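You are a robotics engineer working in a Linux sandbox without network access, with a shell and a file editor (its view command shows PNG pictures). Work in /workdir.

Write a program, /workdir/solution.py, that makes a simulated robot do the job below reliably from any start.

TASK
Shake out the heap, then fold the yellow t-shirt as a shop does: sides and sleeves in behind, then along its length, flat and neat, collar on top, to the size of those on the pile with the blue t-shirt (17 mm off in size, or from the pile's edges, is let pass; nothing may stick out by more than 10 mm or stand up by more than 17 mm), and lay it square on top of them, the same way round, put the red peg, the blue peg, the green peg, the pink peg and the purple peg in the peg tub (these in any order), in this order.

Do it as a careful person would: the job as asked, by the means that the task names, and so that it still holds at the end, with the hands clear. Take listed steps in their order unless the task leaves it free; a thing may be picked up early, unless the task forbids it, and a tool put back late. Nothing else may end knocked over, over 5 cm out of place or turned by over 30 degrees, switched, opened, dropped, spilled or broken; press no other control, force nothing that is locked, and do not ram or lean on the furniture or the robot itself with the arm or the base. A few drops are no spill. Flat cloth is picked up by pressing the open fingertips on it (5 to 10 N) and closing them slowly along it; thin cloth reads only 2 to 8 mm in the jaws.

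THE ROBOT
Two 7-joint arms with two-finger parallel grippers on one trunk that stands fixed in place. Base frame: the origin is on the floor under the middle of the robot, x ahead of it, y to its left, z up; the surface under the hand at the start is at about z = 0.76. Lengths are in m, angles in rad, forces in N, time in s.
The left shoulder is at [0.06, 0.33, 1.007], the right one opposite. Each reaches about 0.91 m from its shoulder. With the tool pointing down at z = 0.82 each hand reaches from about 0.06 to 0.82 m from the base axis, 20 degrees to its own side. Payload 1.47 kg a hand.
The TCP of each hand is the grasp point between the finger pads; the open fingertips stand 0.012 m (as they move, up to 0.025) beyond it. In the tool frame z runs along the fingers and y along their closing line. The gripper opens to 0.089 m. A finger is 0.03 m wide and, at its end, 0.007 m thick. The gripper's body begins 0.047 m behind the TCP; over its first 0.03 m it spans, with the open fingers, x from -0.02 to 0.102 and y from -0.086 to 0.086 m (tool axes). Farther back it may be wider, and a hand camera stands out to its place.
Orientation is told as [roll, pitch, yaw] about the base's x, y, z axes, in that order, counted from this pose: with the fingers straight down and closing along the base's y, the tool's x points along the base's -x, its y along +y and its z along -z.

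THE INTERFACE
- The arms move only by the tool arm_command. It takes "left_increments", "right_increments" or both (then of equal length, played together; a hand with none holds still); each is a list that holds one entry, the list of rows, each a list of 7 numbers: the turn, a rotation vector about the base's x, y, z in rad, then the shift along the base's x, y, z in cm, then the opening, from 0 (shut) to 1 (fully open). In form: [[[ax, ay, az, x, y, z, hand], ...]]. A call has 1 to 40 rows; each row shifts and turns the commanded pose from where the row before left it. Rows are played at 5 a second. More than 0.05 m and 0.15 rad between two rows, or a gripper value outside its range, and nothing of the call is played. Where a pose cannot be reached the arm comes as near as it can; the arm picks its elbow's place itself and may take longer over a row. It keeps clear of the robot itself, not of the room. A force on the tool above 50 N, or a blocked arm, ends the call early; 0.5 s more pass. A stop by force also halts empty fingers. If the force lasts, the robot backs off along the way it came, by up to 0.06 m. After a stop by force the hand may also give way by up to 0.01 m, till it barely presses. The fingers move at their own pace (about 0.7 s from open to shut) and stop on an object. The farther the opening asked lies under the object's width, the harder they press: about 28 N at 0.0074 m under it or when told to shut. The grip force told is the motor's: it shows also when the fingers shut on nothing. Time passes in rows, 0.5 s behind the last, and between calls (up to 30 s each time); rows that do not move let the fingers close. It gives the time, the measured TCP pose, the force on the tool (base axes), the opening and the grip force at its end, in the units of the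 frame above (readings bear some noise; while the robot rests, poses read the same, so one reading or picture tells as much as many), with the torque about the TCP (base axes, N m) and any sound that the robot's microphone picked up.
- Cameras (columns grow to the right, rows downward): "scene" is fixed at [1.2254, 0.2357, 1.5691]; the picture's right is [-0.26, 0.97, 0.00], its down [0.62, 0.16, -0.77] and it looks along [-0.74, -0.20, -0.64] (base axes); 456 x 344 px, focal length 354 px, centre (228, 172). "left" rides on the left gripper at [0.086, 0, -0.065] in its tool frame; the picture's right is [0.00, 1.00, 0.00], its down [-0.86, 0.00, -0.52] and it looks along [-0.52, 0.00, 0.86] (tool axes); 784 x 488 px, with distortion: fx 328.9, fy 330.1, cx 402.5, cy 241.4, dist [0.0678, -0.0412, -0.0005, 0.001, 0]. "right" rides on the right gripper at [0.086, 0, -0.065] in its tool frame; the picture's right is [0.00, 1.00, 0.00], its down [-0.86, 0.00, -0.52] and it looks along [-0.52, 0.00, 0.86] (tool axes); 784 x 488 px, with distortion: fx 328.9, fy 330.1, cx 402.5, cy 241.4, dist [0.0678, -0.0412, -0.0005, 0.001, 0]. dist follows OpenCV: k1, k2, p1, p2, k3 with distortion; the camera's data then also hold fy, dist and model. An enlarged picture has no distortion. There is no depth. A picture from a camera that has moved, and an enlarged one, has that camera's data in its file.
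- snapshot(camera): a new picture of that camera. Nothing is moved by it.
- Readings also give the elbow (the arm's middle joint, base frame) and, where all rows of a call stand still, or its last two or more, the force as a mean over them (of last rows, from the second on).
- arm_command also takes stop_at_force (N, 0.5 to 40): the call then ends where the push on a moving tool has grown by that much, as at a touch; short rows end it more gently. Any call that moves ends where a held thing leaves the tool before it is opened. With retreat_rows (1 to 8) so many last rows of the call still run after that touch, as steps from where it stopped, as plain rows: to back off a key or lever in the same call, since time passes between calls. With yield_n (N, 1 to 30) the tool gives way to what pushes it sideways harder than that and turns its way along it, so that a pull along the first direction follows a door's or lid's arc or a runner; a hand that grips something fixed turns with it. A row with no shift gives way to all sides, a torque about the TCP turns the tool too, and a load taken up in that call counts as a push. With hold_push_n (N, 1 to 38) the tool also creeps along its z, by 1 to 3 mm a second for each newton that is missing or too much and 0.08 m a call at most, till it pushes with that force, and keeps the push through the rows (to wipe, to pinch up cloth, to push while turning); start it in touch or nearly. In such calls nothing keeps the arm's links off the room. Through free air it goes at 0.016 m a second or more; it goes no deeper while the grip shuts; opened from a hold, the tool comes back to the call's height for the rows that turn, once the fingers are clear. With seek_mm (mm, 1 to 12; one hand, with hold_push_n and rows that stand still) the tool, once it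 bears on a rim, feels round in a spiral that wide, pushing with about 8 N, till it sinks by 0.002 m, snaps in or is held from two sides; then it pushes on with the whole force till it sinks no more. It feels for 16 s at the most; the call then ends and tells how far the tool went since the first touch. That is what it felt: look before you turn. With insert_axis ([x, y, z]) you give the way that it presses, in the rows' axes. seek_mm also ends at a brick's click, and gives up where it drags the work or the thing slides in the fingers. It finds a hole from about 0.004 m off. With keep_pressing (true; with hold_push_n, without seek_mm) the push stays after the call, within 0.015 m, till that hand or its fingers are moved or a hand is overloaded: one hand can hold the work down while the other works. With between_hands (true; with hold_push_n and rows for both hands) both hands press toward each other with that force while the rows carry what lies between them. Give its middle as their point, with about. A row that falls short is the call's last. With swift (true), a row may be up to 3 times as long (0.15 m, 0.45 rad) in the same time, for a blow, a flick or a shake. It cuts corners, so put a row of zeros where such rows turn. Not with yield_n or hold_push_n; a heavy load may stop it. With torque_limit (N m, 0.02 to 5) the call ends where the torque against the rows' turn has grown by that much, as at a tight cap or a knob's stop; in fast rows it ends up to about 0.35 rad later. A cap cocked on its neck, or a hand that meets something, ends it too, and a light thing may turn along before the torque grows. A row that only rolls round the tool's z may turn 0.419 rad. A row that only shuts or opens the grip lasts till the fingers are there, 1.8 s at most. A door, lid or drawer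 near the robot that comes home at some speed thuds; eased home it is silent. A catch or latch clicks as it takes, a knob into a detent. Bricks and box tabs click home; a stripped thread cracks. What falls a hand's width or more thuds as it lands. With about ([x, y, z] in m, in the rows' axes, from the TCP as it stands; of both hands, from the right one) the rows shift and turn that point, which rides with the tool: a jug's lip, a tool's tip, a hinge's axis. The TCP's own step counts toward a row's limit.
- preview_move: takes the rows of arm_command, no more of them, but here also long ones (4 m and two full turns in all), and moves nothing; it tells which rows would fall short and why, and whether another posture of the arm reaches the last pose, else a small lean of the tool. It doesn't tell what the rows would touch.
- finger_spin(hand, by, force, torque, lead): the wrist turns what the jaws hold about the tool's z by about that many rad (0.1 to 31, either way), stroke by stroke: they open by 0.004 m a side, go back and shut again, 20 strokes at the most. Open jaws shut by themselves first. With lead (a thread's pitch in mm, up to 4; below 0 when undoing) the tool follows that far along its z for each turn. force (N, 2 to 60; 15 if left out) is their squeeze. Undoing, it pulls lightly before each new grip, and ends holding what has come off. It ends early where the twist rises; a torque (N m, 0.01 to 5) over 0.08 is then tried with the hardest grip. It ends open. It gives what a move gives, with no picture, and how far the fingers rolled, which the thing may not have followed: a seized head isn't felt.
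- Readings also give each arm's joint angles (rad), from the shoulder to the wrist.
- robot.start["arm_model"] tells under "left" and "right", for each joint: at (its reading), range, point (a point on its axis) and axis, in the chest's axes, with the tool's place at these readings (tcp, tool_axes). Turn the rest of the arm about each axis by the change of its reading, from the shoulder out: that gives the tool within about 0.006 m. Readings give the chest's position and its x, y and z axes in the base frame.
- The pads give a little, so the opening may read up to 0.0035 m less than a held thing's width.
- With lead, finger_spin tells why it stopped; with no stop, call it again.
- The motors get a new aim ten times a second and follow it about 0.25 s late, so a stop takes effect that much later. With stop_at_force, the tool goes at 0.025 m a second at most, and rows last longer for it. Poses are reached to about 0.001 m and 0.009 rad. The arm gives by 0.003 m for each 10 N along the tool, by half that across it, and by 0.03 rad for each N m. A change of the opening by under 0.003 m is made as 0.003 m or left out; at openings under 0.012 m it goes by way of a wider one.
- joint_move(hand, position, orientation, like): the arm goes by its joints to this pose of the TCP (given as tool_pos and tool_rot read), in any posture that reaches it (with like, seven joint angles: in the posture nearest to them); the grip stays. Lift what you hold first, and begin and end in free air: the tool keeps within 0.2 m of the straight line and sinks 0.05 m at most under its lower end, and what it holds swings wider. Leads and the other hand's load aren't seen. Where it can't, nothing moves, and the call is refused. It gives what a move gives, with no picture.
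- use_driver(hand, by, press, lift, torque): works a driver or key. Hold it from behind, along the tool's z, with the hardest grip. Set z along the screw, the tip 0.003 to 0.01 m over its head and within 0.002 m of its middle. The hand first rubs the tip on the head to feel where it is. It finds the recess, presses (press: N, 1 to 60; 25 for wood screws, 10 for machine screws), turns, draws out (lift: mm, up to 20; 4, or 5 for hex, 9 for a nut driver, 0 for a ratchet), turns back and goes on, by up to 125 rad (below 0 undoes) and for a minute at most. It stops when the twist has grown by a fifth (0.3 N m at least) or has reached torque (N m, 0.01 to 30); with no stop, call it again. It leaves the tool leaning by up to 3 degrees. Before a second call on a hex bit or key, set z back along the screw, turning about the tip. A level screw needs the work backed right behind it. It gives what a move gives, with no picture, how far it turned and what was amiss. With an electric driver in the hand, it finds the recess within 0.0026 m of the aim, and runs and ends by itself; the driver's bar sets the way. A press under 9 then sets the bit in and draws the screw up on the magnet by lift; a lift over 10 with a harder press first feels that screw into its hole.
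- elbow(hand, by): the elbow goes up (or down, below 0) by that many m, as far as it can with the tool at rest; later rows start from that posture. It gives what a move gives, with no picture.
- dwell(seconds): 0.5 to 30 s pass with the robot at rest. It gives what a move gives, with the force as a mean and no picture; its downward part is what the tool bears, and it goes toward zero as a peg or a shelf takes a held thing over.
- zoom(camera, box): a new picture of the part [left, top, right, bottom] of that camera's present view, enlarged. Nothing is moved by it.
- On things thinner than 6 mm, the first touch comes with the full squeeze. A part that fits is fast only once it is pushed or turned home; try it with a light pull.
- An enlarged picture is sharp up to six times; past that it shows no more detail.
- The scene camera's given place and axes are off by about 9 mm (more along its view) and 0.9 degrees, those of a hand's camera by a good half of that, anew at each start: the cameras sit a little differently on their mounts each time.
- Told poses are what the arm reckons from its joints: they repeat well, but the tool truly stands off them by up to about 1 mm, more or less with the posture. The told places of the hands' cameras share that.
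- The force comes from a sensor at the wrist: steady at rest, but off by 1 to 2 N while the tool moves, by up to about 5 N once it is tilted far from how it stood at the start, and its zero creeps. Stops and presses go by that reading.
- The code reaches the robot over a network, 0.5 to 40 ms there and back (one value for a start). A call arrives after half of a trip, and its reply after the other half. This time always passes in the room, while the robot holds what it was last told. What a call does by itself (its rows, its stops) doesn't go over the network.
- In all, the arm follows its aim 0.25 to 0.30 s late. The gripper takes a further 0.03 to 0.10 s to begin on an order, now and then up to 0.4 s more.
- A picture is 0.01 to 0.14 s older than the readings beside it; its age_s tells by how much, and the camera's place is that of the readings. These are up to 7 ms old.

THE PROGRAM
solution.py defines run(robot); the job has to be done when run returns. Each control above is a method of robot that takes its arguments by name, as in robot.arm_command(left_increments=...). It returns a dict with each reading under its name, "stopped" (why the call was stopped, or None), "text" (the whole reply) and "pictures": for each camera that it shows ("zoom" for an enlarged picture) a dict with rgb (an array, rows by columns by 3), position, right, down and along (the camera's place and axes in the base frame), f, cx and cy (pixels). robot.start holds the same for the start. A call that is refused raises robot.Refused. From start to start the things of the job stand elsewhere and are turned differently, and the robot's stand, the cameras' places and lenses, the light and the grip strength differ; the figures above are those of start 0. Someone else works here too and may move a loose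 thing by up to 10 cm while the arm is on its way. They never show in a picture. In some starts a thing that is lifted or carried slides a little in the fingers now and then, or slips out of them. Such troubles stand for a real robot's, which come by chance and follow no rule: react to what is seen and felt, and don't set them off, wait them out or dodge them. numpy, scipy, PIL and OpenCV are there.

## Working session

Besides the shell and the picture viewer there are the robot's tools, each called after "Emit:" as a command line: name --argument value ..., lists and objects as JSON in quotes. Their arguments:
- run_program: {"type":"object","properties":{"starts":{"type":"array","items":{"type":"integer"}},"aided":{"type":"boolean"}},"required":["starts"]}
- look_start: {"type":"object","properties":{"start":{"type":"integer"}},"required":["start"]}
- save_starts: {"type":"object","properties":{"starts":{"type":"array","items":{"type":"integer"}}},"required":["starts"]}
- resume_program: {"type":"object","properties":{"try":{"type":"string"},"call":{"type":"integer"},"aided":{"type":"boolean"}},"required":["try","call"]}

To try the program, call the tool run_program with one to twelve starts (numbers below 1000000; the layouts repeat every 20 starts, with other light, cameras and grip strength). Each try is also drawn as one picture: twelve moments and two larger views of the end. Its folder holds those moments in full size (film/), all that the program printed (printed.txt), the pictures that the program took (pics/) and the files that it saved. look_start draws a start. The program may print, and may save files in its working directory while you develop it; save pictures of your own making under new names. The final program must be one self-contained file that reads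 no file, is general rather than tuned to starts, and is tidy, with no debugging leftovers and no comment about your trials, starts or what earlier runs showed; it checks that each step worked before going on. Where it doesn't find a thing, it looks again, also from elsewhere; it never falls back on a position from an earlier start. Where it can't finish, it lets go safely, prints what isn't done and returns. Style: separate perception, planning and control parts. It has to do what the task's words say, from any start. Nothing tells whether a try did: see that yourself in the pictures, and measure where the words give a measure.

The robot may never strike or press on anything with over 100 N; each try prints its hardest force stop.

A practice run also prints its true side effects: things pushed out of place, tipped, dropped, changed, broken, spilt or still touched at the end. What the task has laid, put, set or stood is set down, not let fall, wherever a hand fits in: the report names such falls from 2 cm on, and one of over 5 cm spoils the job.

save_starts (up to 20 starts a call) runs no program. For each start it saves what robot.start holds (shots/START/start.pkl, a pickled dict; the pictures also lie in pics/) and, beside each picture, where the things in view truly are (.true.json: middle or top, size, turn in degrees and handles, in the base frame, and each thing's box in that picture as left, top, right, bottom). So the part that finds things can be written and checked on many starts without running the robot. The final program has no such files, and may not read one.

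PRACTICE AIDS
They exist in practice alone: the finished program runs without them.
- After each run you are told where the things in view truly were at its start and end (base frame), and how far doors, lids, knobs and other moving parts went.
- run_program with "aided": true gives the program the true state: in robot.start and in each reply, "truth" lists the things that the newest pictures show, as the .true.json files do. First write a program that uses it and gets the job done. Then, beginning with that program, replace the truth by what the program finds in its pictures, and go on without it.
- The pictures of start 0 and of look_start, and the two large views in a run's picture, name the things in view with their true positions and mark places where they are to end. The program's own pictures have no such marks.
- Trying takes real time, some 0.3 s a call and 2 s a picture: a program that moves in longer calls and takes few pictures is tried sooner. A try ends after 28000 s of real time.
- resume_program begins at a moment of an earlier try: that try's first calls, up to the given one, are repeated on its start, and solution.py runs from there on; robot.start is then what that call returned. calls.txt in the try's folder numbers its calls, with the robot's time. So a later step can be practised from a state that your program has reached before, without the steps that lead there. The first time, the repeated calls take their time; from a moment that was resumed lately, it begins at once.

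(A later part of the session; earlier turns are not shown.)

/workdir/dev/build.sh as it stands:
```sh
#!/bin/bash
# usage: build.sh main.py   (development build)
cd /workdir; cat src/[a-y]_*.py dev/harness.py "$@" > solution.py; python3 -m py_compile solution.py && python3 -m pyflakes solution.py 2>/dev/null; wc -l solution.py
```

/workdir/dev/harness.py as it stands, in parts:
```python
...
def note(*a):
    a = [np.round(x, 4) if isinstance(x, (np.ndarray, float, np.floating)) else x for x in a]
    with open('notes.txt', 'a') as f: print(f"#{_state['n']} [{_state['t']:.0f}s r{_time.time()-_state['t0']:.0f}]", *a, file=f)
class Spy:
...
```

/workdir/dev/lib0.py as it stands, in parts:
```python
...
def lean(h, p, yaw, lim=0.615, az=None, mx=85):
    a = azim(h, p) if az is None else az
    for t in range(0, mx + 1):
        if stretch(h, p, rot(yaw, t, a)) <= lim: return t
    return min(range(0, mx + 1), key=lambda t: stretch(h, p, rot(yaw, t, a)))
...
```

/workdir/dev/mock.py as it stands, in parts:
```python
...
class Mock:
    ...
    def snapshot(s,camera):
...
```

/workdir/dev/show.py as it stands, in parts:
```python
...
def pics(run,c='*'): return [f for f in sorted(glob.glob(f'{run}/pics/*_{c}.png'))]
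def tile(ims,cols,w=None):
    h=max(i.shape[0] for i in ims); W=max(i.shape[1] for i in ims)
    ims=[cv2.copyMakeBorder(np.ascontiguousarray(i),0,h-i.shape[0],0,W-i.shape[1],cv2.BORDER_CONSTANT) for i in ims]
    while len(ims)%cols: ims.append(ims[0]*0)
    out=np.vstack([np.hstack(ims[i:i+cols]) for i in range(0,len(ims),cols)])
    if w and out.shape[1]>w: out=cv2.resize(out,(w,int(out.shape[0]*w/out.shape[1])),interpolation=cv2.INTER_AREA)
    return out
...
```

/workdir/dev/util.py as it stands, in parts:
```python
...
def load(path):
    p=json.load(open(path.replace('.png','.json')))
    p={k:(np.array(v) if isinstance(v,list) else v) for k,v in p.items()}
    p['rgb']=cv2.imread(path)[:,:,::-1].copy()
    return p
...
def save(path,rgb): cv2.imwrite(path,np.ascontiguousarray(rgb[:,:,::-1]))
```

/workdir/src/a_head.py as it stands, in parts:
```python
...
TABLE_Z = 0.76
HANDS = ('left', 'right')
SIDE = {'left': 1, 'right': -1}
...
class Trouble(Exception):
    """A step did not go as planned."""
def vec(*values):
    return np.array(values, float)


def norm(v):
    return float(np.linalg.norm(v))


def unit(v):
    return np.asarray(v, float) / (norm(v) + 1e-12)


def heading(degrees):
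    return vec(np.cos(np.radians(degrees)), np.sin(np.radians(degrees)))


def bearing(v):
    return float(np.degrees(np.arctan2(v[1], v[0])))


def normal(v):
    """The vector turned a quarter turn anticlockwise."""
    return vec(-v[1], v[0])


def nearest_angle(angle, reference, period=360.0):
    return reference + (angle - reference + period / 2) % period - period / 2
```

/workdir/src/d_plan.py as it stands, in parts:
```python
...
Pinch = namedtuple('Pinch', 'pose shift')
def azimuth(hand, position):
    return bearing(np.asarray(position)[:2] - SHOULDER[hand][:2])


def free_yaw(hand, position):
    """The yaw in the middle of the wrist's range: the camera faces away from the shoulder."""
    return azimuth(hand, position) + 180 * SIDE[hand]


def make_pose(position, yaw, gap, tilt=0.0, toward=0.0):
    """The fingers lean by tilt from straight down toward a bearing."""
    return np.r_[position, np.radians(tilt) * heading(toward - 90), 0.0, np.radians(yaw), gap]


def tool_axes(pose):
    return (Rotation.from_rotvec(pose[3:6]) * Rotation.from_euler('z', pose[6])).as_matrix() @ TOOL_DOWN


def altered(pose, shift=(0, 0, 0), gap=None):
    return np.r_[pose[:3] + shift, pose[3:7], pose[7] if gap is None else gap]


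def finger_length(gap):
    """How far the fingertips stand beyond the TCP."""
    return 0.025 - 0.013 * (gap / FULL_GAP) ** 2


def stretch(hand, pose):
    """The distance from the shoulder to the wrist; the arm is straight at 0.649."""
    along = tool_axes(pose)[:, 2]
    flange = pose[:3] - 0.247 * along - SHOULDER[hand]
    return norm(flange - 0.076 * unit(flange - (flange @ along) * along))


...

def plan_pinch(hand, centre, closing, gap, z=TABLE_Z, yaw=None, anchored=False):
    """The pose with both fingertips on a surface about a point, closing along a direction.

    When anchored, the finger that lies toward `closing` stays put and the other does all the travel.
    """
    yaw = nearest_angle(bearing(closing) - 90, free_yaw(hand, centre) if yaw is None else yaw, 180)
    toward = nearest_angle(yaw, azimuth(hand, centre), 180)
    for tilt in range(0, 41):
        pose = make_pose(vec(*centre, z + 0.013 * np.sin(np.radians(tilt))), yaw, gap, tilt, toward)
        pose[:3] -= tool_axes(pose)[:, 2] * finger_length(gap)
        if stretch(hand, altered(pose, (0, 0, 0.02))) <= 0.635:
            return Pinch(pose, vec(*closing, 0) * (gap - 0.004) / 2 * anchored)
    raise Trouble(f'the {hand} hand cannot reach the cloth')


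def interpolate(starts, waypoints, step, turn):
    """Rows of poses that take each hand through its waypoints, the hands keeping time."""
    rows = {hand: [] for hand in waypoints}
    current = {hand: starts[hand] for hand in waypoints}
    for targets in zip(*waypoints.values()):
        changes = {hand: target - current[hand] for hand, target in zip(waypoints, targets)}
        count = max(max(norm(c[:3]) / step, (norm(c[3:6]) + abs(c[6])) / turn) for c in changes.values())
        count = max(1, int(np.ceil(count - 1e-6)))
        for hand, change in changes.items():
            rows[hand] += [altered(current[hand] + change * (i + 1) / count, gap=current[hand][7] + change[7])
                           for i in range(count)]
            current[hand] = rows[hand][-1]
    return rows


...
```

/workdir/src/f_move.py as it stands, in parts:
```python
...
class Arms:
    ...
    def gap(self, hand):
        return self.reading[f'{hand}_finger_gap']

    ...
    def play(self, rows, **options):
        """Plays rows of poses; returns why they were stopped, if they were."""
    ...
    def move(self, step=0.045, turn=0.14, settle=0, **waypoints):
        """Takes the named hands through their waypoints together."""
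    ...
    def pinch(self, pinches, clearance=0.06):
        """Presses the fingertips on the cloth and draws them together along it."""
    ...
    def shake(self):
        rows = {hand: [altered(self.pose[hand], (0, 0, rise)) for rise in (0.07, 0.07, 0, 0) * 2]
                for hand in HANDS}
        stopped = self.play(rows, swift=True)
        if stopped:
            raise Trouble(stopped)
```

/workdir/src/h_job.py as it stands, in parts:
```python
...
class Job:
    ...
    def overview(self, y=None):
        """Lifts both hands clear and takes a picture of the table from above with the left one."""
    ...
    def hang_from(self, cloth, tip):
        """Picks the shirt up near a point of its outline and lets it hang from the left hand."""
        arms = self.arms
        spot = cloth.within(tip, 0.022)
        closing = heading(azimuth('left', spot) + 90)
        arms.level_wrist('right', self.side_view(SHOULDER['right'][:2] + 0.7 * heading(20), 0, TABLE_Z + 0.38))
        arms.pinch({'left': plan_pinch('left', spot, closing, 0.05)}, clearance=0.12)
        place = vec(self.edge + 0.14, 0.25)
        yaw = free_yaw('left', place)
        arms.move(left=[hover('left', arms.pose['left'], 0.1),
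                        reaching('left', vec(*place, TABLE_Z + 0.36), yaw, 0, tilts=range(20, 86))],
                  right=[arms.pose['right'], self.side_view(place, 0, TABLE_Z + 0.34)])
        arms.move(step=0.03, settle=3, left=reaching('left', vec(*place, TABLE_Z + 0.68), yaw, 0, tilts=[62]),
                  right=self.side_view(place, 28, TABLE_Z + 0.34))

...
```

```bash
cd /workdir && python3 -c "
from dev.show import *
ims=[]
for s in (100,101,102,103,110,113,114,117):
    r=f'/workdir/runs/014_start{s}'
    fs=[f for f in pics(r,'left')]
    # overview pics: camera looks straight down at height>1.2
    ov=[f for f in fs if load(f)['position'][2]>1.25 and load(f)['along'][2]<-0.99]
    print(s,[os.path.basename(f) for f in ov])
    for f in ov[-2:]: ims.append(top(f,(0.27,0.82,-0.12,0.62,0.0017)))
save('/tmp/a.png',tile(ims,4,1800))
"
```

```text
100 ['016_left.png', '020_left.png', '049_left.png', '078_left.png']
101 ['015_left.png', '018_left.png', '046_left.png', '074_left.png']
102 ['016_left.png', '020_left.png', '047_left.png', '076_left.png']
103 ['016_left.png', '021_left.png', '049_left.png', '076_left.png']
110 ['016_left.png', '022_left.png', '050_left.png', '078_left.png']
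113 ['015_left.png', '019_left.png', '046_left.png', '076_left.png']
114 ['016_left.png', '020_left.png', '048_left.png', '077_left.png']
117 ['016_left.png', '021_left.png', '049_left.png', '076_left.png']
```

View /tmp/a.png

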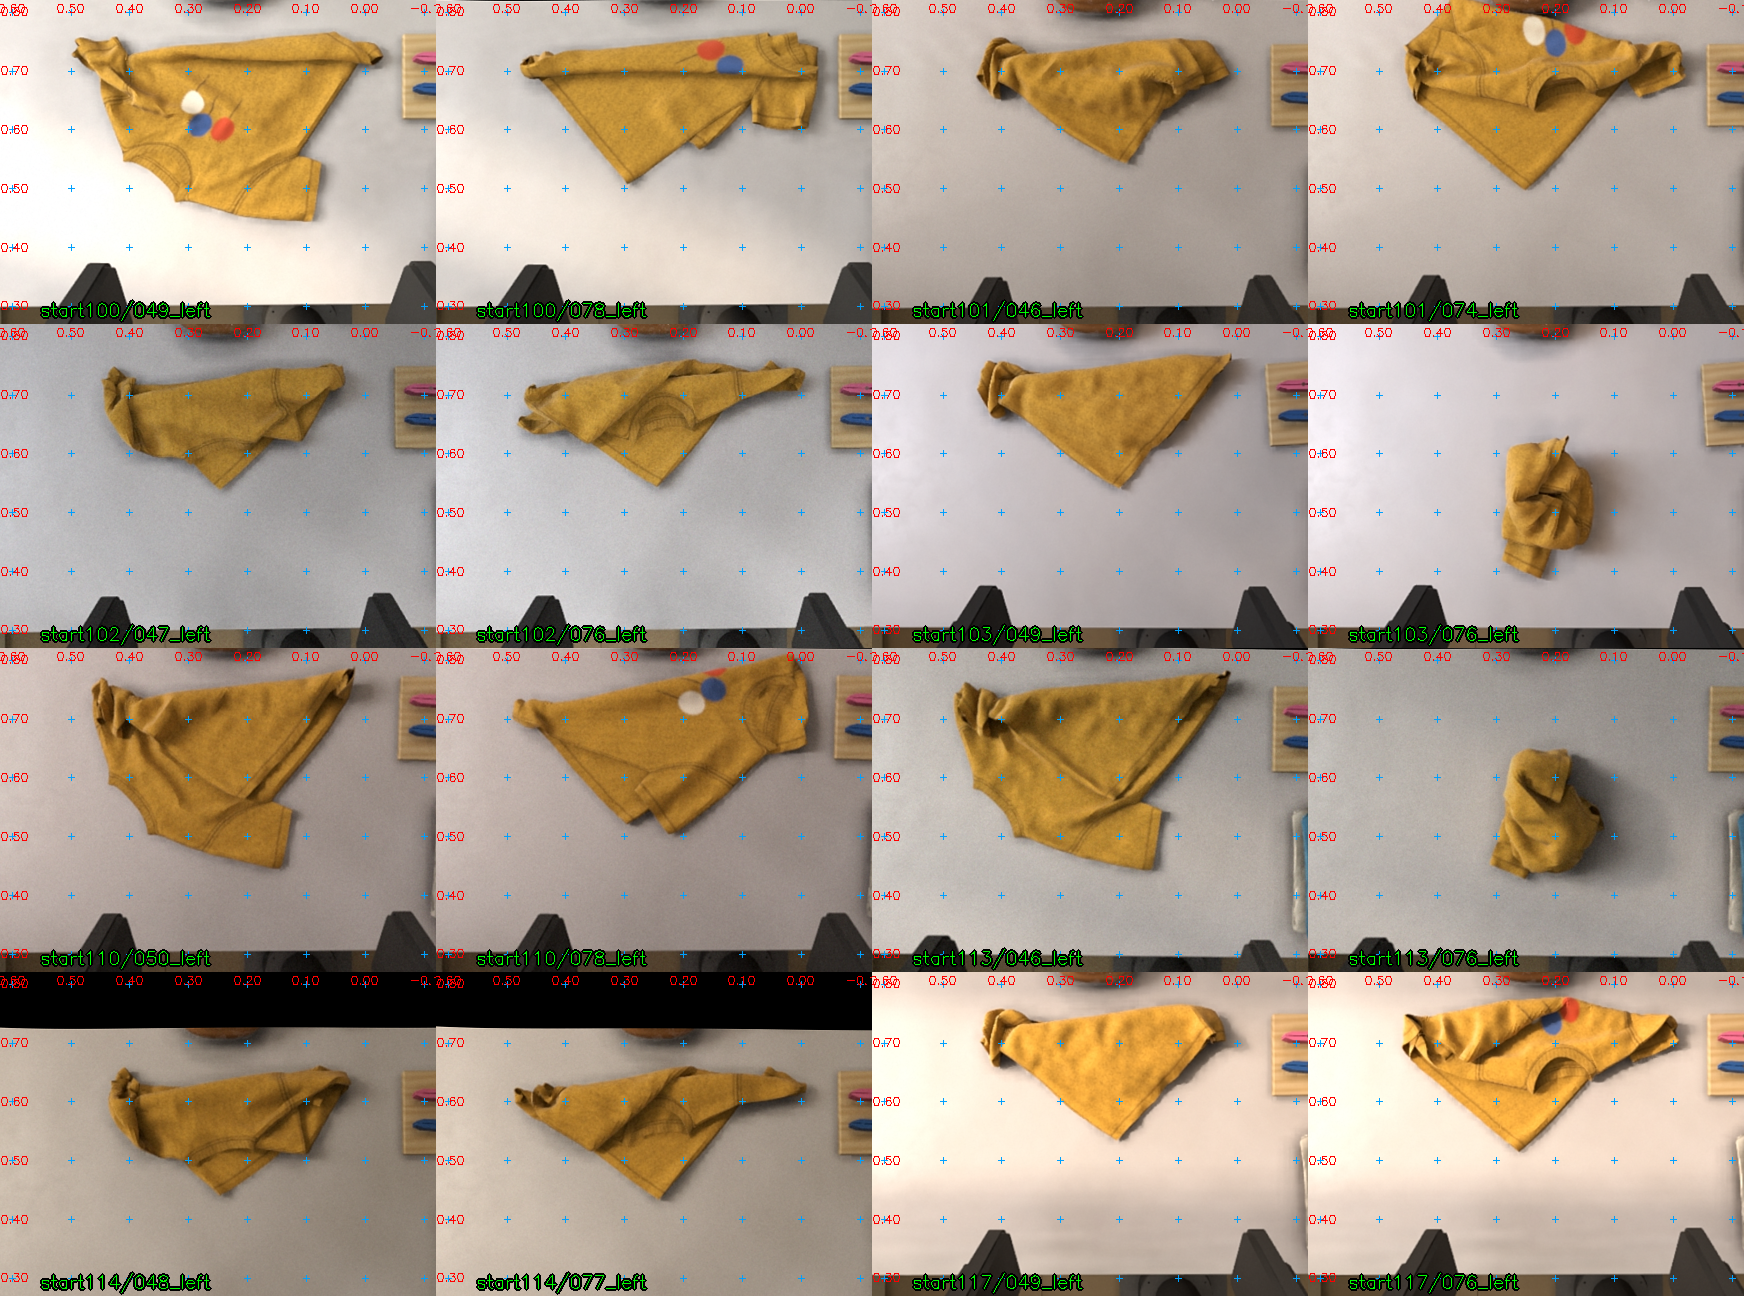

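```bash
cd /workdir && grep "   T " runs/014_start100/notes.txt | cut -c1-700 | tail -8; echo; ls runs/012_start0 runs/012_start0/pics runs/012_start0/film; tail -5 runs/012_start0/notes.txt | cut -c1-900; python3 - <<'E'
import json
t=json.load(open('/workdir/shots/0/pics/000_scene.true.json'))
for x in (t if isinstance(t,list) else t.get('things',t)):
    if 'shirt' in json.dumps(x): print(x)
E
```

```text
#40 [65s r444]    T right {'centre': [0.635, 0.229, 0.767], 'corners': [[0.539, 0.402, 0.764], [0.44, 0.093, 0.762], [0.726, -0.017, 0.767], [0.728, 0.471, 0.776]], 'top_z': 0.788, 'own_corners': [[0.707, -0.024, 0.772], [0.603, 0.174, 0.761], [0.718, 0.463, 0.768], [0.439, 0.104, 0.762]], 'lies_open': 0.65, 'neck': [0.517, 0.35, 0.762]}
#47 [93s r629]    T scene {'centre': [0.462, 0.25, 1.146], 'corners': [[0.443, 0.351, 0.947], [0.443, 0.16, 0.973], [0.488, 0.158, 0.985], [0.482, 0.339, 1.087]], 'top_z': 1.434, 'own_corners': [[0.459, 0.245, 1.426], [0.471, 0.243, 1.158], [0.453, 0.34, 0.945], [0.434, 0.316, 1.085]], 'lies_open': 0.1, 'neck': [0.497, 0.174, 0.992]}
#48 [93s r631]    T right {'centre': [0.463, 0.25, 1.146], 'corners': [[0.443, 0.351, 0.947], [0.443, 0.161, 0.973], [0.488, 0.159, 0.985], [0.482, 0.339, 1.087]], 'top_z': 1.434, 'own_corners': [[0.459, 0.245, 1.426], [0.471, 0.244, 1.158], [0.453, 0.34, 0.945], [0.434, 0.317, 1.085]], 'lies_open': 0.1, 'neck': [0.497, 0.174, 0.992]}
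#50 [95s r646]    T right {'centre': [0.463, 0.255, 1.146], 'corners': [[0.445, 0.361, 0.949], [0.439, 0.17, 0.971], [0.485, 0.166, 0.983], [0.484, 0.344, 1.089]], 'top_z': 1.434, 'own_corners': [[0.459, 0.245, 1.426], [0.471, 0.248, 1.158], [0.455, 0.35, 0.947], [0.436, 0.323, 1.086]], 'lies_open': 0.1, 'neck': [0.494, 0.181, 0.99]}
#52 [98s r666]    T right {'centre': [0.462, 0.253, 1.146], 'corners': [[0.447, 0.359, 0.948], [0.437, 0.168, 0.972], [0.483, 0.164, 0.983], [0.485, 0.342, 1.088]], 'top_z': 1.434, 'own_corners': [[0.459, 0.245, 1.426], [0.471, 0.247, 1.158], [0.457, 0.347, 0.946], [0.437, 0.322, 1.086]], 'lies_open': 0.1, 'neck': [0.492, 0.179, 0.99]}
#54 [100s r683]    T right {'centre': [0.462, 0.254, 1.146], 'corners': [[0.448, 0.359, 0.948], [0.437, 0.169, 0.971], [0.482, 0.165, 0.983], [0.486, 0.343, 1.088]], 'top_z': 1.434, 'own_corners': [[0.459, 0.245, 1.426], [0.471, 0.247, 1.158], [0.457, 0.348, 0.946], [0.437, 0.322, 1.086]], 'lies_open': 0.1, 'neck': [0.492, 0.179, 0.99]}
#61 [119s r854]    T left {'centre': [0.667, 0.188, 0.768], 'corners': [[0.501, 0.29, 0.767], [0.597, -0.009, 0.766], [0.725, -0.024, 0.768], [0.702, 0.458, 0.768]], 'top_z': 0.792, 'own_corners': [[0.702, 0.449, 0.773], [0.501, 0.29, 0.767], [0.6, -0.003, 0.768], [0.564, 0.161, 0.762]], 'lies_open': 0.48, 'neck': [0.728, 0.014, 0.78]}
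#62 [119s r856]    T right {'centre': [0.667, 0.188, 0.768], 'corners': [[0.501, 0.29, 0.767], [0.597, -0.009, 0.766], [0.725, -0.024, 0.768], [0.702, 0.458, 0.768]], 'top_z': 0.792, 'own_corners': [[0.702, 0.449, 0.773], [0.501, 0.29, 0.767], [0.6, -0.003, 0.768], [0.564, 0.161, 0.762]], 'lies_open': 0.48, 'neck': [0.728, 0.014, 0.78]}

runs/012_start0:
calls.txt
film
film.png
pics
printed.txt
solution.py

runs/012_start0/film:
00_131s.png
01_140s.png
02_148s.png
03_148s.png
04_155s.png
05_167s.png
06_177s.png
07_189s.png
08_189s.png
09_189s.png
10_197s.png
11_197s.png

runs/012_start0/pics:
116_scene.json
116_scene.png
117_left.json
117_left.png
129_left.json
129_left.png
133_zoom.json
133_zoom.png
136_scene.json
136_scene.png
140_left.json
140_left.png
141_scene.json
141_scene.png
{'name': 'yellow t-shirt', 'centre': [0.507, 0.421, 0.792], 'corners': [[0.408, 0.466, 0.762], [0.578, 0.322, 0.763], [0.608, 0.371, 0.764], [0.459, 0.538, 0.768]], 'top_z': 0.871, 'own_corners': [[0.586, 0.425, 0.761], [0.514, 0.417, 0.761], [0.457, 0.519, 0.761], [0.562, 0.344, 0.761]], 'lies_open': 0.2, 'neck': [0.422, 0.444, 0.765], 'box': [320, 206, 399, 271]}
{'name': 'folded blue t-shirt', 'centre': [0.455, -0.226, 0.791], 'size': [0.189, 0.229, 0.021], 'yaw': -89.0, 'tilt': 0, 'foot_top_z': [0.781, 0.802], 'box': [117, 164, 188, 214]}
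{'name': 'folded white t-shirt', 'centre': [0.465, -0.222, 0.77], 'size': [0.189, 0.229, 0.021], 'yaw': -91.0, 'tilt': 0, 'foot_top_z': [0.758, 0.782], 'box': [119, 176, 190, 220]}tail: cannot open 'runs/012_start0/notes.txt' for reading: No such file or directory
```

```bash
cd /workdir && python3 -c "
from dev.show import *
ims=[]
for r in ('010_start0','012_start0'):
    r='/workdir/runs/'+r
    fs=[f for f in pics(r,'left')+pics(r,'right')]
    for f in sorted(fs):
        p=load(f)
        if p['along'][2]<-0.9: ims.append(top(f,(0.27,0.82,-0.12,0.50,0.0013)))
print(len(ims))
save('/tmp/a.png',tile(ims[-12:],4,1900))
"
```

```text
5
```

View /tmp/a.png

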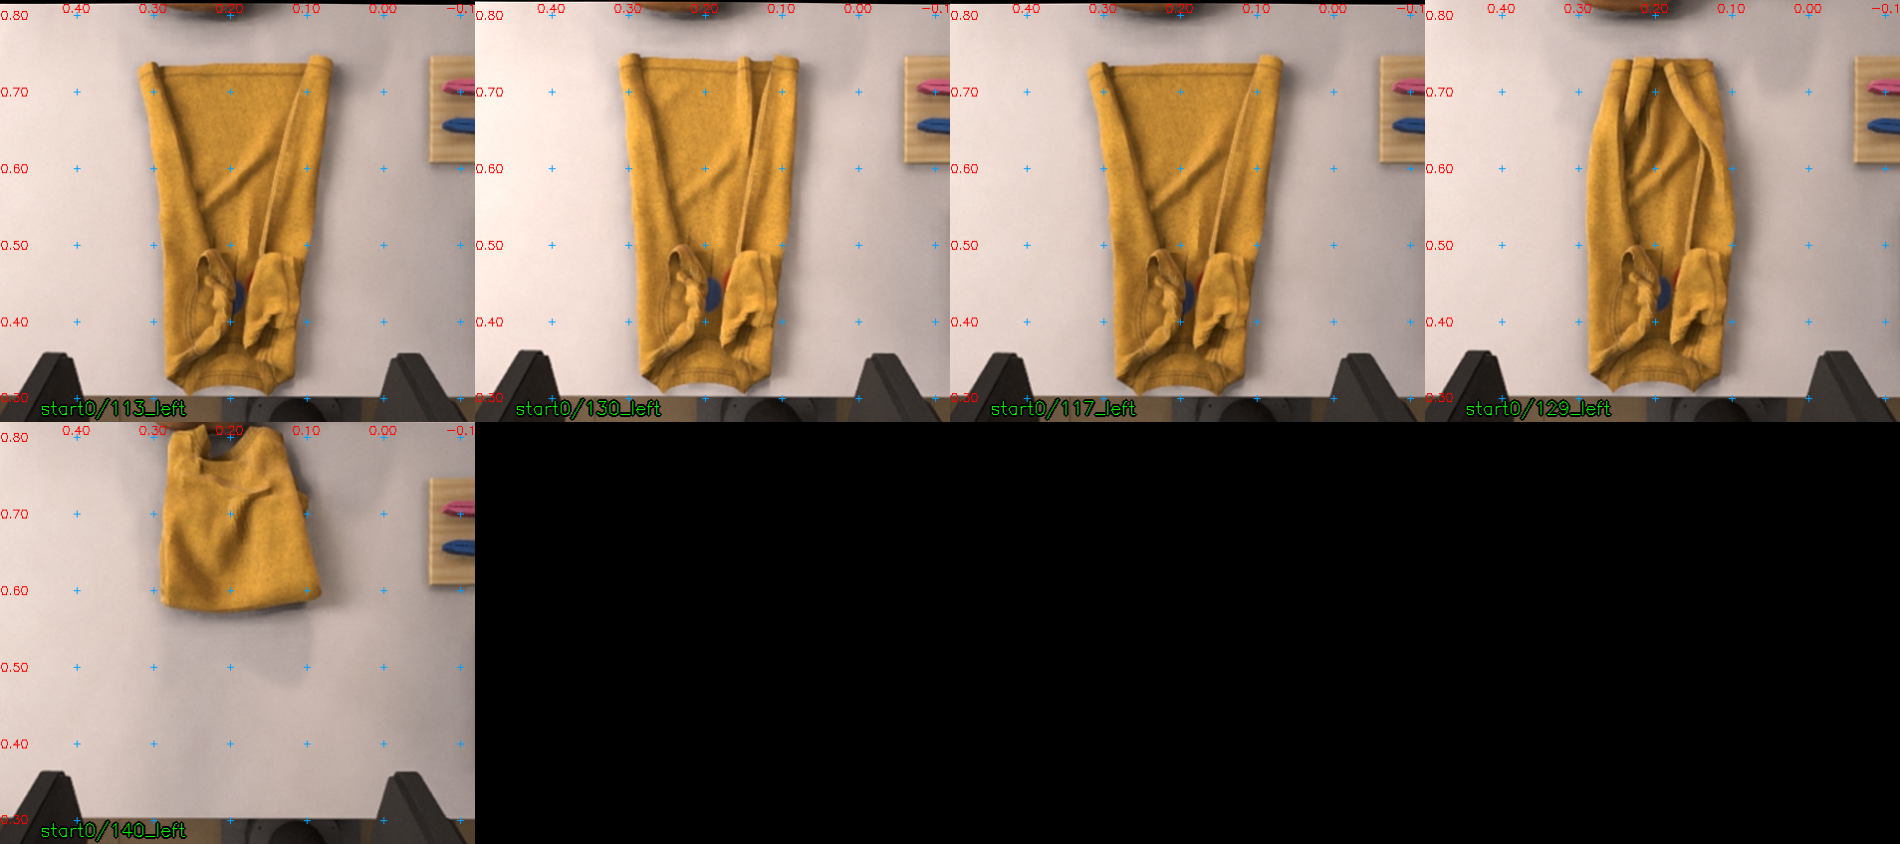

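```bash
cd /workdir && cat dev/mock.py && cat runs/014_start100/calls.txt | sed -n 30,52p | cut -c1-200
```

```text
import sys,pickle,copy,os; sys.path.insert(0,'/workdir'); sys.path.insert(0,'/workdir/dev')
import numpy as np, cv2
from scipy.spatial.transform import Rotation as Rot
from util import load, project
from kin import K,R0
class Refused(Exception): pass
def segdist(a,b,c,d):
    t=np.linspace(0,1,12)[:,None]; P=a+(b-a)*t; Q=c+(d-c)*t
    return np.linalg.norm(P[:,None]-Q[None],axis=2).min()
def capsules(h,q):
    t,R,P,A=K[h].fk(q); z=R[:,2]; x=R[:,0]; y=R[:,1]
    return [('upper',P[1],P[3],0.06),('fore',P[3],P[5],0.06),('wrist',P[5],P[6],0.055),('body',P[6],t-0.1*z,0.048),('palm',t-0.07*z+0.04*y,t-0.07*z-0.04*y,0.03),('cam',t-0.11*z+0.03*x,t-0.07*z+0.09*x,0.025),('fing',t-0.05*z,t+0.01*z,0.018)]
class Mock:
    Refused=Refused
    def __init__(s,start=0,tex='runs/003_start0/pics/029_left.png',err=np.zeros(6),verbose=False):
        s.start=pickle.load(open(f'/workdir/shots/{start}/start.pkl','rb')); s.d={k:v for k,v in s.start.items() if k not in('pictures','arm_model')}
        s.tex=load('/workdir/'+tex); s.err=err; s.v=verbose; s.n=0
        s.p={h:np.array(s.d[h+'_tool_pos']) for h in K}; s.R={h:Rot.from_euler('xyz',s.d[h+'_tool_rot']).as_matrix()@R0 for h in K}
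        s.q={h:np.array(s.d[h+'_joint angles']) for h in K}; s.g={h:1.0 for h in K}; s.t=0; s.rays=None
    def out(s):
        s.n+=1
        for h in K:
            s.d[h+'_tool_pos']=list(s.p[h]); s.d[h+'_tool_rot']=list(Rot.from_matrix(s.R[h]@R0).as_euler('xyz')); s.d[h+'_joint angles']=list(s.q[h])
            s.d[h+'_finger_gap']=max(0.003,s.g[h]*0.089)
        s.d.update(time=s.t,stopped=None,text='',pictures={}); return dict(s.d)
    def arm_command(s,swift=False,**k):
        rows={h:k[h+'_increments'][0] for h in K if h+'_increments' in k}; n=len(next(iter(rows.values()))); assert all(len(r)==n for r in rows.values()) and n<=40
        worst={}; near=(1,)
        for i in range(n):
            for h,r in rows.items():
                r=np.array(r[i]); m=3 if swift else 1
                assert np.linalg.norm(r[:3])<=0.15*m and np.linalg.norm(r[3:6])<=5*m and 0<=r[6]<=1,(h,i,r)
                s.p[h]=s.p[h]+r[3:6]/100; s.R[h]=Rot.from_rotvec(r[:3]).as_matrix()@s.R[h]; s.g[h]=r[6]
                q=s.q[h].copy(); q[2]*=0.9
                s.q[h],e=K[h].ik(s.p[h],s.R[h],q,25)
                if e>0.004: worst[h]=(i,round(e,3),s.p[h].round(2),s.q[h].round(1))
            near=min(near,min((segdist(a[1],a[2],b[1],b[2])-a[3]-b[3],a[0],b[0],i) for a in capsules('left',s.q['left']) for b in capsules('right',s.q['right'])))
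        s.t+=n*0.2+0.5
        if worst: print(f'#{s.n+1} IK',worst)
        if near[0]<0.03: print(f'#{s.n+1} NEAR',near,s.p)
        if s.v: print(f'#{s.n+1} {s.t:.1f}',*[f'{h[0]} {s.p[h].round(3)} {s.q[h].round(1)}' for h in rows])
        return s.out()
    def elbow(s,hand,by):
        for _ in range(20):
            q=s.q[hand].copy(); q[2]*=0.7; s.q[hand],e=K[hand].ik(s.p[hand],s.R[hand],q)
        s.t+=1; return s.out()
    def joint_move(s,hand,position,orientation,like):
        s.p[hand]=np.array(position); s.R[hand]=Rot.from_euler('xyz',orientation).as_matrix()@R0; s.q[hand],e=K[hand].ik(s.p[hand],s.R[hand],like); s.t+=3
        if s.v: print('jm',s.q[hand].round(2),e)
        return s.out()
    def dwell(s,seconds): s.t+=seconds; return s.out()
    def snapshot(s,camera):
        o=s.out(); pic=dict(s.start['pictures'][camera])
        if camera!='scene':
            R=s.R[camera]; A=R@np.array([[0,1,0],[-0.857,0,-0.515],[-0.515,0,0.857]]).T; A=Rot.from_matrix(A).as_matrix(); c=s.p[camera]+R@[0.086,0,-0.065]
            pic.update(position=c,right=A[:,0],down=A[:,1],along=A[:,2])
            H,W=pic['rgb'].shape[:2]; uv=np.dstack(np.meshgrid(np.arange(W)+.5,np.arange(H)+.5)).reshape(-1,1,2)
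            n=cv2.undistortPoints(uv,np.array([[pic['f'],0,pic['cx']],[0,pic['fy'],pic['cy']],[0,0,1]]),np.array(pic['dist'])).reshape(H,W,2)
            c2=c+A@s.err[:3]; A2=A@Rot.from_rotvec(s.err[3:]).as_matrix()
            d=np.dstack([n,np.ones((H,W))])@A2.T; P=c2+d*((0.76-c2[2])/np.minimum(d[...,2],-1e-3))[...,None]
            m=project(s.tex,P).astype(np.float32)-0.5; im=cv2.remap(s.tex['rgb'],m[...,0],m[...,1],cv2.INTER_LINEAR)
            if camera=='right' and s.g['left']==0 and s.p['left'][2]>1.3:
                im[:]=(180,165,160); t=s.p['left']; a=A[:,0]*0.07
                cv2.fillPoly(im,[project(pic,np.array([t-[0,0,0.3]+a,t-[0,0,0.48],t-[0,0,0.3]-a])).astype(np.int32)],(200,140,50))
            pic['rgb']=im
        o['pictures']={camera:pic}; return o
if __name__=='__main__':
    import solution
    os.chdir('/tmp'); open('notes.txt','w')
    m=Mock(int(sys.argv[1]),*sys.argv[2:3],err=np.array([0.003,-0.004,0.002,0.006,-0.005,0.004]),verbose='V' in os.environ); solution.run(m)
    print(*[l for l in open('notes.txt') if '   . ' not in l],sep='')
30 46.7 s arm_command
31 46.7 s snapshot
32 48.7 s arm_command
33 52.4 s arm_command
34 54.6 s arm_command
35 58.4 s arm_command
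36 60.4 s arm_command
37 64.1 s arm_command
38 65.3 s elbow
39 65.4 s snapshot
40 65.7 s snapshot
41 70.8 s joint_move
42 71.5 s arm_command
43 74.9 s arm_command
44 84.9 s arm_command
45 89.0 s arm_command
46 93.2 s arm_command
47 93.3 s snapshot
48 93.3 s snapshot
49 95.1 s arm_command
50 95.2 s snapshot
51 97.8 s arm_command
52 97.8 s snapshot
```

```bash
cd /workdir && python3 - <<'E'
import re
s=open('src/d_plan.py').read()
old=s[s.index('def plan_pinch'):s.index('def interpolate')]
new='''def plan_pinch(hand, centre, yaw, gap, z=TABLE_Z, anchor=(0, 0), least_tilt=0):
    """The pose with both fingertips on a surface about a point.

    With an anchor, the finger that lies in that direction stays put and the other does all the travel.
    """
    toward = nearest_angle(yaw, azimuth(hand, centre), 180)
    for tilt in range(least_tilt, 41):
        pose = make_pose(vec(*centre, z + 0.013 * np.sin(np.radians(tilt))), yaw, gap, tilt, toward)
        pose[:3] -= tool_axes(pose)[:, 2] * finger_length(gap)
        if stretch(hand, altered(pose, (0, 0, 0.02))) <= 0.635:
            return Pinch(pose, vec(*anchor, 0) * (gap - 0.004) / 2)
    raise Trouble(f'the {hand} hand cannot reach the cloth')


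class LineHold:
    """Both hands hold the ends of a line on the cloth, the fingers closing across it.

    The line's angle is the bearing from the right hand to the left one.
    """

    def __init__(self, ends, final_centre, final_angle, lean=None):
        self.ends = ends
        self.centre = (ends['left'] + ends['right']) / 2
        self.span = norm(ends['left'] - ends['right'])
        self.angle = nearest_angle(bearing(ends['left'] - ends['right']), 90)
        self.lean = lean or {hand: 0 for hand in HANDS}
        self.twist = {}
        for hand in HANDS:
            places = [(self.centre, self.angle), (final_centre, final_angle)]
            self.twist[hand] = min(range(-540, 541, 180), key=lambda twist: max(
                abs(angle + twist - free_yaw(hand, self.tip(hand, centre, angle))) for centre, angle in places))

    def tip(self, hand, centre, angle):
        return centre + SIDE[hand] * self.span / 2 * heading(angle)

    def pinches(self, gap, z=TABLE_Z, anchor=(0, 0)):
        return {hand: plan_pinch(hand, self.ends[hand], self.angle + self.twist[hand], gap, z, anchor, self.lean[hand])
                for hand in HANDS}

    def pose(self, hand, centre, angle, z):
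        """One hand's pose with its fingertips on the line, leaning as little as reach and room allow."""
        tip = vec(*self.tip(hand, centre, angle), z)
        room = make_pose(tip, 0, 0, self.lean[hand], angle + 90 + 90 * SIDE[hand])
        for tilt in range(0, 76):
            pose = make_pose(tip, angle + self.twist[hand], 0, tilt, azimuth(hand, tip))
            pose[3:6] += room[3:6]
            pose[:3] -= tool_axes(pose)[:, 2] * finger_length(0)
            if stretch(hand, pose) <= 0.625:
                break
        return pose

    def path(self, stations):
        """Waypoints for both hands through stations of (centre, angle, fingertip height)."""
        fine = [vec(*stations[0][0], *stations[0][1:])]
        for centre, angle, z in stations[1:]:
            first, last = fine[-1], vec(*centre, angle, z)
            count = int(max(abs(last[2] - first[2]) / 15, norm((last - first)[[0, 1, 3]]) / 0.12)) + 1
            fine += [first + (last - first) * (i + 1) / count for i in range(count)]
        return {hand: [self.pose(hand, s[:2], s[2], s[3]) for s in fine] for hand in HANDS}


'''
s=s.replace(old,new)
open('src/d_plan.py','w').write(s)
s=open('src/h_job.py').read()
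s=s.replace("""        closing = heading(azimuth('left', spot) + 90)
""","").replace("plan_pinch('left', spot, closing, 0.05)","plan_pinch('left', spot, free_yaw('left', spot), 0.05)")
open('src/h_job.py','w').write(s)
s=open('src/f_move.py').read()
s+='''
    def release(self, away, hands=HANDS, gap=0.03):
        """Opens the hands so that only the finger on the side away from the cloth moves, and lifts them off."""
        rows = {}
        for hand in hands:
            start = self.pose[hand]
            opening = [altered(start, vec(*away, 0) * (g - 0.005) / 2, g) for g in (0.014, 0.022, gap, gap)]
            back = -tool_axes(start)[:, 2]
            rows[hand] = opening + [altered(opening[-1], back * rise) for rise in (0.015, 0.035, 0.06)]
        stopped = self.play(rows)
        if stopped:
            raise Trouble(stopped)
'''
open('src/f_move.py','w').write(s)
E
cat > dev/y2.py <<'E'

class Frame:
    def __init__(s, t):
        c = np.array(t['own_corners'])[:, :2]; n = np.array(t['neck'][:2])
        s.hem = c[:2]; s.down = unit(c[:2].mean(0) - n); s.across = normal(s.down); s.origin = c[:2].mean(0) - 0.43 * s.down
    def at(s, a, t): return s.origin + a * s.down + t * s.across

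def ends_of(a, b):
    return {'left': a, 'right': b} if a[1] > b[1] else {'left': b, 'right': a}

def spread(job, hold, x_end, drag, hang, y, shake=False):
    arms = job.arms; d = vec(drag, 0); end = vec(x_end, y); Z = TABLE_Z
    top = end - d * (hang + 0.0)
    arms.move(**hold.path([(hold.centre, hold.angle, Z + 0.05), ((hold.centre + top) / 2, (hold.angle + 90) / 2, Z + 0.65 * hang), (top, 90, Z + hang + 0.03)]), settle=3)
    if shake: arms.shake()
    job.arms.robot.snapshot(camera='scene')
    arms.move(step=0.035, **hold.path([(top, 90, Z + hang - 0.01), (end - d * 0.08, 90, Z + 0.06), (end - d * 0.025, 90, Z + 0.015), (end, 90, Z + 0.008)]))
    arms.release(d)

def side_fold(job, f, sign, full):
    arms = job.arms; Z = TABLE_Z
    out = f.across * sign
    ends = ends_of(f.at(0.048, sign * 0.097), f.at(0.408, sign * 0.09))
    hold = LineHold(ends, (ends['left'] + ends['right']) / 2, 90)
    arms.pinch(hold.pinches(0.04, anchor=-out))
    note('gaps', arms.gap('left'), arms.gap('right'))
    if full:
        drag = np.sign(out[0])
        spread(job, hold, job.edge + (0.07 if drag < 0 else 0.33), drag, 0.32, 0.19)
    else:
        c = hold.centre - out * 0.018; a = hold.angle
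        arms.move(step=0.03, settle=2, **hold.path([(c - out * w, a, Z + h) for w, h in ((0.015, 0.04), (0.09, 0.125), (0.135, 0.145))]))
        job.arms.robot.snapshot(camera='scene')
        arms.move(step=0.025, **hold.path([(c - out * w, a, Z + h) for w, h in ((0.075, 0.06), (0.025, 0.015), (0.0, 0.008))]))
        arms.release(out)

def look(job):
    job.overview(); job.arms.robot.snapshot(camera='scene')
    return job.arms.robot.truth['yellow t-shirt']

def setup(robot):
    robot = Spy(robot); job = Job(robot); job.edge = 0.30
    job.arms.white['left'] = vec(199, 191, 184)
    return robot, job, job.arms

def run(robot):
    robot, job, arms = setup(robot)
    robot.snapshot(camera='left')
    t = robot.truth['yellow t-shirt']
    B = np.array(t['own_corners'][0][:2]); D = np.array(t['own_corners'][3][:2]); n = np.array(t['neck'][:2])
    sh = vec(0.492, 0.268)
    B = B + 0.03 * unit(sh - B) + (0.006, 0.006)
    hold = LineHold(ends_of(sh, B), vec(0.37, 0.19), 90)
    arms.pinch(hold.pinches(0.04)); note('gaps', arms.gap('left'), arms.gap('right'), hold.span)
    spread(job, hold, job.edge + 0.08, -1, 0.36, 0.19, True)
    f = Frame(look(job))
    side_fold(job, f, np.sign(f.across[0]), True)
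    f = Frame(look(job))
E
python3 - <<'E'
import sys; sys.path.insert(0,'/workdir')
from dev.show import *
save('/tmp/a.png',top('/workdir/runs/014_start100/pics/049_left.png',(0.38,0.82,-0.08,0.54,0.0006)))
E
dev/build.sh dev/y2.py
```

```text
751 solution.py
```

View /tmp/a.png

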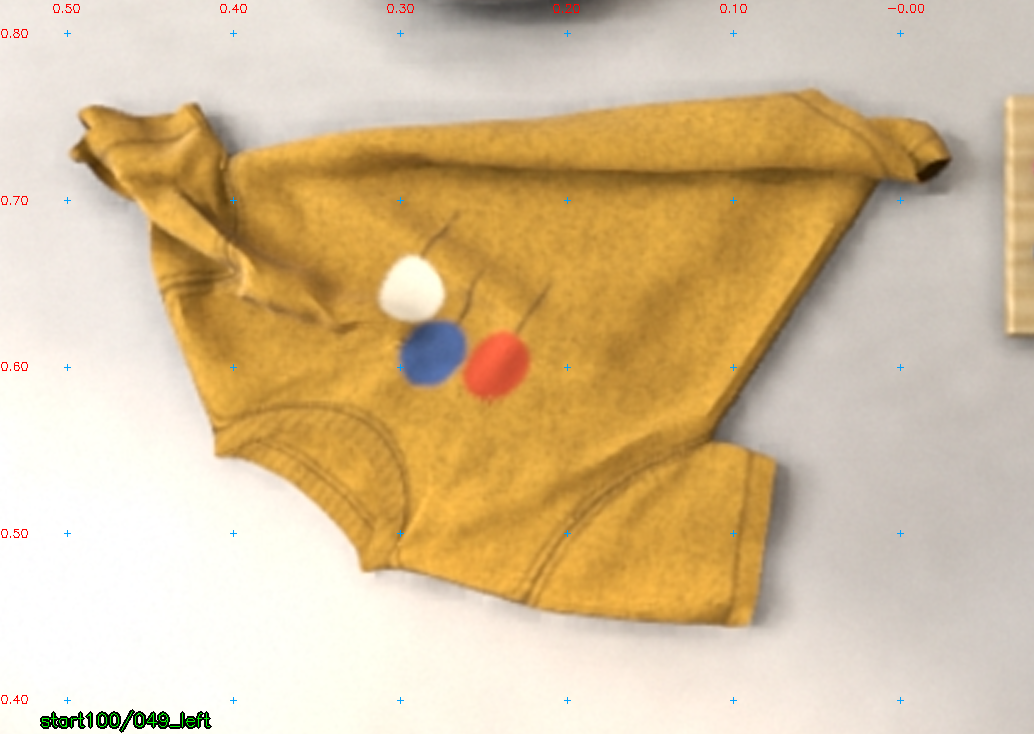

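```bash
cd /workdir && sed -i 's/sh = vec(0.492, 0.268)/sh = vec(0.492, 0.258)/; s/B = B + 0.03 \* unit(sh - B) + (0.006, 0.006)/B = vec(0.722, 0.003)/' dev/y2.py && dev/build.sh dev/y2.py && cat > /tmp/m2.py <<'E'
import sys; sys.path.insert(0,'/workdir/dev'); sys.path.insert(0,'/workdir')
from mock import *
import solution as S
os.chdir('/tmp')
m=Mock(0,verbose=True)
robot,job,arms=S.setup(m)
job.overview()
hold=S.LineHold(S.ends_of(S.vec(0.492,0.258),S.vec(0.722,0.003)),S.vec(0.37,0.19),90); print(hold.twist,hold.angle)
arms.pinch(hold.pinches(0.04))
S.spread(job,hold,0.38,-1,0.36,0.19,True)
job.overview()
f=S.Frame({'own_corners':[[0.35,0,0],[0.66,0,0]],'neck':[0.505,0.42]})
S.side_fold(job,f,np.sign(f.across[0]),True)
job.overview()
S.side_fold(job,f,-np.sign(f.across[0]),False)
E
python3 /tmp/m2.py
```

```text
751 solution.py
#1 6.3 l [0.43 0.19 1.16] [ 0.1 -0.7  0.3  2.3 -0.   1.   0.3] r [ 0.43 -0.2   1.16] [ 0.4 -0.7  0.1  2.3 -0.2  1.   0.5]
{'left': 0, 'right': -180} 132.04922089099364Traceback (most recent call last):
  File "/tmp/m2.py", line 9, in <module>
    arms.pinch(hold.pinches(0.04))
               ~~~~~~~~~~~~^^^^^^
  File "/workdir/solution.py", line 340, in pinches
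    return {hand: plan_pinch(hand, self.ends[hand], self.angle + self.twist[hand], gap, z, anchor, self.lean[hand])
                  ~~~~~~~~~~^^^^^^^^^^^^^^^^^^^^^^^^^^^^^^^^^^^^^^^^^^^^^^^^^^^^^^^^^^^^^^^^^^^^^^^^^^^^^^^^^^^^^^^
  File "/workdir/solution.py", line 315, in plan_pinch
    raise Trouble(f'the {hand} hand cannot reach the cloth')
solution.Trouble: the right hand cannot reach the cloth
```

```bash
cd /workdir && python3 - <<'E'
s=open('src/d_plan.py').read()
old=s[s.index('    toward = nearest_angle(yaw, azimuth(hand, centre), 180)'):s.index("    raise Trouble(f'the {hand} hand cannot reach the cloth')")]
new='''    for skew, tilt in itertools.product((0, 15, -15, 30, -30, 45, -45), range(least_tilt, 36)):
        toward = nearest_angle(yaw + skew, azimuth(hand, centre), 180)
        pose = make_pose(vec(*centre, z + 0.013 * np.sin(np.radians(tilt))), yaw + skew, gap, tilt, toward)
        pose[:3] -= tool_axes(pose)[:, 2] * finger_length(gap)
        if stretch(hand, altered(pose, (0, 0, 0.02))) <= 0.635:
            return Pinch(pose, vec(*anchor, 0) * (gap - 0.004) / 2)
'''
s=s.replace(old,new)
open('src/d_plan.py','w').write(s)
E
dev/build.sh dev/y2.py; python3 /tmp/m2.py
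```

```text
751 solution.py
#1 6.3 l [0.43 0.19 1.16] [ 0.1 -0.7  0.3  2.3 -0.   1.   0.3] r [ 0.43 -0.2   1.16] [ 0.4 -0.7  0.1  2.3 -0.2  1.   0.5]
{'left': 0, 'right': -180} 132.04922089099364
#3 11.4 l [0.492 0.258 0.79 ] [ 0.2  0.2 -0.   2.4  0.   0.6 -0.7] r [0.717 0.006 0.793] [ 0.5  1.1  0.1  0.8 -0.4  1.1 -1.9]
#4 14.3 l [0.492 0.258 0.791] [ 0.2  0.2 -0.   2.4  0.   0.6 -0.7] r [0.717 0.006 0.794] [ 0.5  1.1  0.1  0.8 -0.3  1.1 -1.9]
#5 18.8 l [0.73  0.361 1.173] [-0.   0.5 -0.   1.   0.   1.3 -1.6] r [0.727 0.011 1.17 ] [ 0.5  0.6 -0.   0.9  0.   1.  -1.1]
#6 IK {'left': (5, np.float64(0.012), array([0.73, 0.36, 1.24]), array([-0. ,  0.7, -0. ,  0.4,  0. ,  1.6, -1.6])), 'right': (5, np.float64(0.011), array([0.73, 0.01, 1.24]), array([ 0.5,  0.8, -0. ,  0.4,  0. ,  1.3, -1.1]))}
#6 20.9 l [0.73  0.361 1.173] [-0.   0.5 -0.   1.   0.   1.3 -1.6] r [0.727 0.011 1.17 ] [ 0.5  0.6 -0.   0.9  0.   1.  -1.1]
#8 25.0 l [0.38  0.362 0.793] [-0.1 -0.1 -0.   2.8 -0.   0.5 -1.7] r [0.38  0.018 0.793] [ 0.8  0.3  0.1  2.2 -0.   0.6 -0.7]
#9 26.9 l [0.368 0.362 0.853] [-0.1 -0.4 -0.   2.8 -0.   0.7 -1.7] r [0.368 0.018 0.853] [ 0.8  0.1  0.1  2.2 -0.   0.8 -0.7]
#10 31.2 l [0.43 0.19 1.16] [-0.3 -0.8  0.5  2.2  0.3  1.1  0.1] r [ 0.43 -0.2   1.16] [ 0.4 -0.7  0.   2.3 -0.2  1.1  0.5]
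#13 36.1 l [0.602 0.382 0.79 ] [-0.   0.5 -0.1  1.9  0.   0.7  1.4] r [0.595 0.022 0.79 ] [ 0.5  0.8  0.1  1.4 -0.1  0.9 -0.9]
#14 39.0 l [0.584 0.382 0.791] [-0.1  0.4 -0.   2.   0.   0.7  1.4] r [0.577 0.022 0.791] [ 0.6  0.7  0.   1.5 -0.   0.9 -0.9]
#15 42.9 l [0.31  0.37  1.135] [-0.1 -0.7 -0.   2.2 -0.   1.7  1.4] r [0.31  0.01  1.135] [ 0.8 -0.2  0.1  1.7  0.   1.6 -0.7]
#17 47.0 l [0.63  0.37  0.793] [-0.1  0.6  0.   1.8 -0.   0.8  1.5] r [0.63  0.01  0.793] [ 0.6  0.9 -0.   1.3  0.   1.  -1.1]
#18 48.9 l [0.642 0.37  0.853] [-0.1  0.5  0.   1.7 -0.   0.9  1.5] r [0.642 0.01  0.853] [ 0.5  0.8 -0.   1.1  0.   1.2 -1.1]
#19 53.2 l [0.43 0.19 1.16] [ 0.3 -0.7  0.2  2.3 -0.1  1.   0.4] r [ 0.43 -0.2   1.16] [ 0.5 -0.7 -0.   2.3 -0.3  1.1  0.5]
#21 57.3 l [0.408 0.382 0.79 ] [-0.2 -0.   0.   2.7  0.   0.5  1.4] r [0.415 0.022 0.79 ] [ 0.8  0.4  0.   2.1 -0.   0.7 -0.8]
#22 60.2 l [0.426 0.382 0.791] [-0.2  0.   0.   2.6 -0.   0.5  1.4] r [0.433 0.022 0.791] [ 0.8  0.4 -0.   2.1  0.   0.7 -0.8]
#23 62.7 l [0.561 0.382 0.93 ] [-0.1  0.1  0.   2.  -0.   1.   1.5] r [0.568 0.022 0.93 ] [ 0.6  0.5 -0.   1.4  0.   1.2 -1. ]
#25 65.2 l [0.426 0.382 0.793] [-0.1  0.  -0.   2.6  0.   0.5  1.4] r [0.433 0.022 0.793] [ 0.7  0.4  0.   2.1 -0.   0.7 -0.8]
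#26 67.1 l [0.413 0.382 0.853] [-0.1 -0.2 -0.   2.6 -0.   0.7  1.4] r [0.42  0.022 0.853] [ 0.8  0.3  0.   2.1 -0.   0.8 -0.8]
```

```bash
cd /workdir && python3 - <<'E'
s=open('dev/y2.py').read()
old=s[s.index("    arms.move(**hold.path([(hold.centre, hold.angle, Z + 0.05)"):s.index("    job.arms.robot.snapshot(camera='scene')\n    arms.move(step=0.035")]
new='''    up = vec(job.edge + 0.2, y) if shake else top
    arms.move(**hold.path([(hold.centre, hold.angle, Z + 0.05), ((hold.centre + up) / 2, (hold.angle + 90) / 2, Z + 0.65 * hang), (up, 90, Z + hang + 0.03)]), settle=0 if shake else 3)
    if shake:
        arms.shake()
        arms.move(step=0.035, **hold.path([(top, 90, Z + hang + 0.03)]), settle=3)
'''
s=s.replace(old,new)
open('dev/y2.py','w').write(s)
E
dev/build.sh dev/y2.py; python3 /tmp/m2.py | grep -c "IK\|NEAR"
```

```text
754 solution.py
1
```

Emit:
resume_program --try "014_start100" --call 40 --aided true

```text
start 100: the program ran to its end; ended at 123 s after 21 calls; force stops 0; side effects: none; picture: runs/015_start100/film.png
truly, at the start (base frame, m): yellow t-shirt middle [0.507, 0.421, 0.792], its own corners (two of the hem, then the upper outer ends) [[0.586, 0.425, 0.761], [0.514, 0.417, 0.761], [0.458, 0.519, 0.761], [0.562, 0.344, 0.761]], the middle of its top edge [0.423, 0.444, 0.765], 20% lying open; red peg middle [0.628, -0.219, 0.774], turned 93.0 degrees; peg tub top [0.677, -0.353, 0.764], turned -91.0 degrees; blue peg middle [0.653, -0.111, 0.774], turned 86.0 degrees; green peg middle [0.678, -0.219, 0.774], turned 92.0 degrees; pink peg middle [0.703, -0.111, 0.774], turned 88.0 degrees; purple peg middle [0.728, -0.219, 0.774], turned 94.0 degrees; lid middle [0.65, -0.505, 0.997], turned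 90.0 degrees; lid middle [0.68, -0.635, 0.985], turned 90.0 degrees; orange flask middle [0.65, -0.505, 0.884], turned 90.0 degrees; drinking bottle middle [0.68, -0.635, 0.876], turned 90.0 degrees
truly, at the end (base frame, m): yellow t-shirt middle [0.519, 0.205, 0.765], its own corners (two of the hem, then the upper outer ends) [[0.389, -0.021, 0.773], [0.595, -0.019, 0.762], [0.519, 0.309, 0.769], [0.306, 0.322, 0.765]], the middle of its top edge [0.555, 0.396, 0.762], 77% lying open; red peg middle [0.628, -0.219, 0.774], turned 93.0 degrees; peg tub top [0.677, -0.353, 0.764], turned -91.0 degrees; blue peg middle [0.653, -0.111, 0.774], turned 86.0 degrees; green peg middle [0.678, -0.219, 0.774], turned 92.0 degrees; pink peg middle [0.703, -0.111, 0.774], turned 88.0 degrees; purple peg middle [0.728, -0.219, 0.774], turned 94.0 degrees; folded blue t-shirt middle [0.455, -0.226, 0.791], turned -89.0 degrees; folded white t-shirt middle [0.465, -0.222, 0.77], turned -91.0 degrees; lid middle [0.65, -0.505, 0.997], turned 90.0 degrees
```

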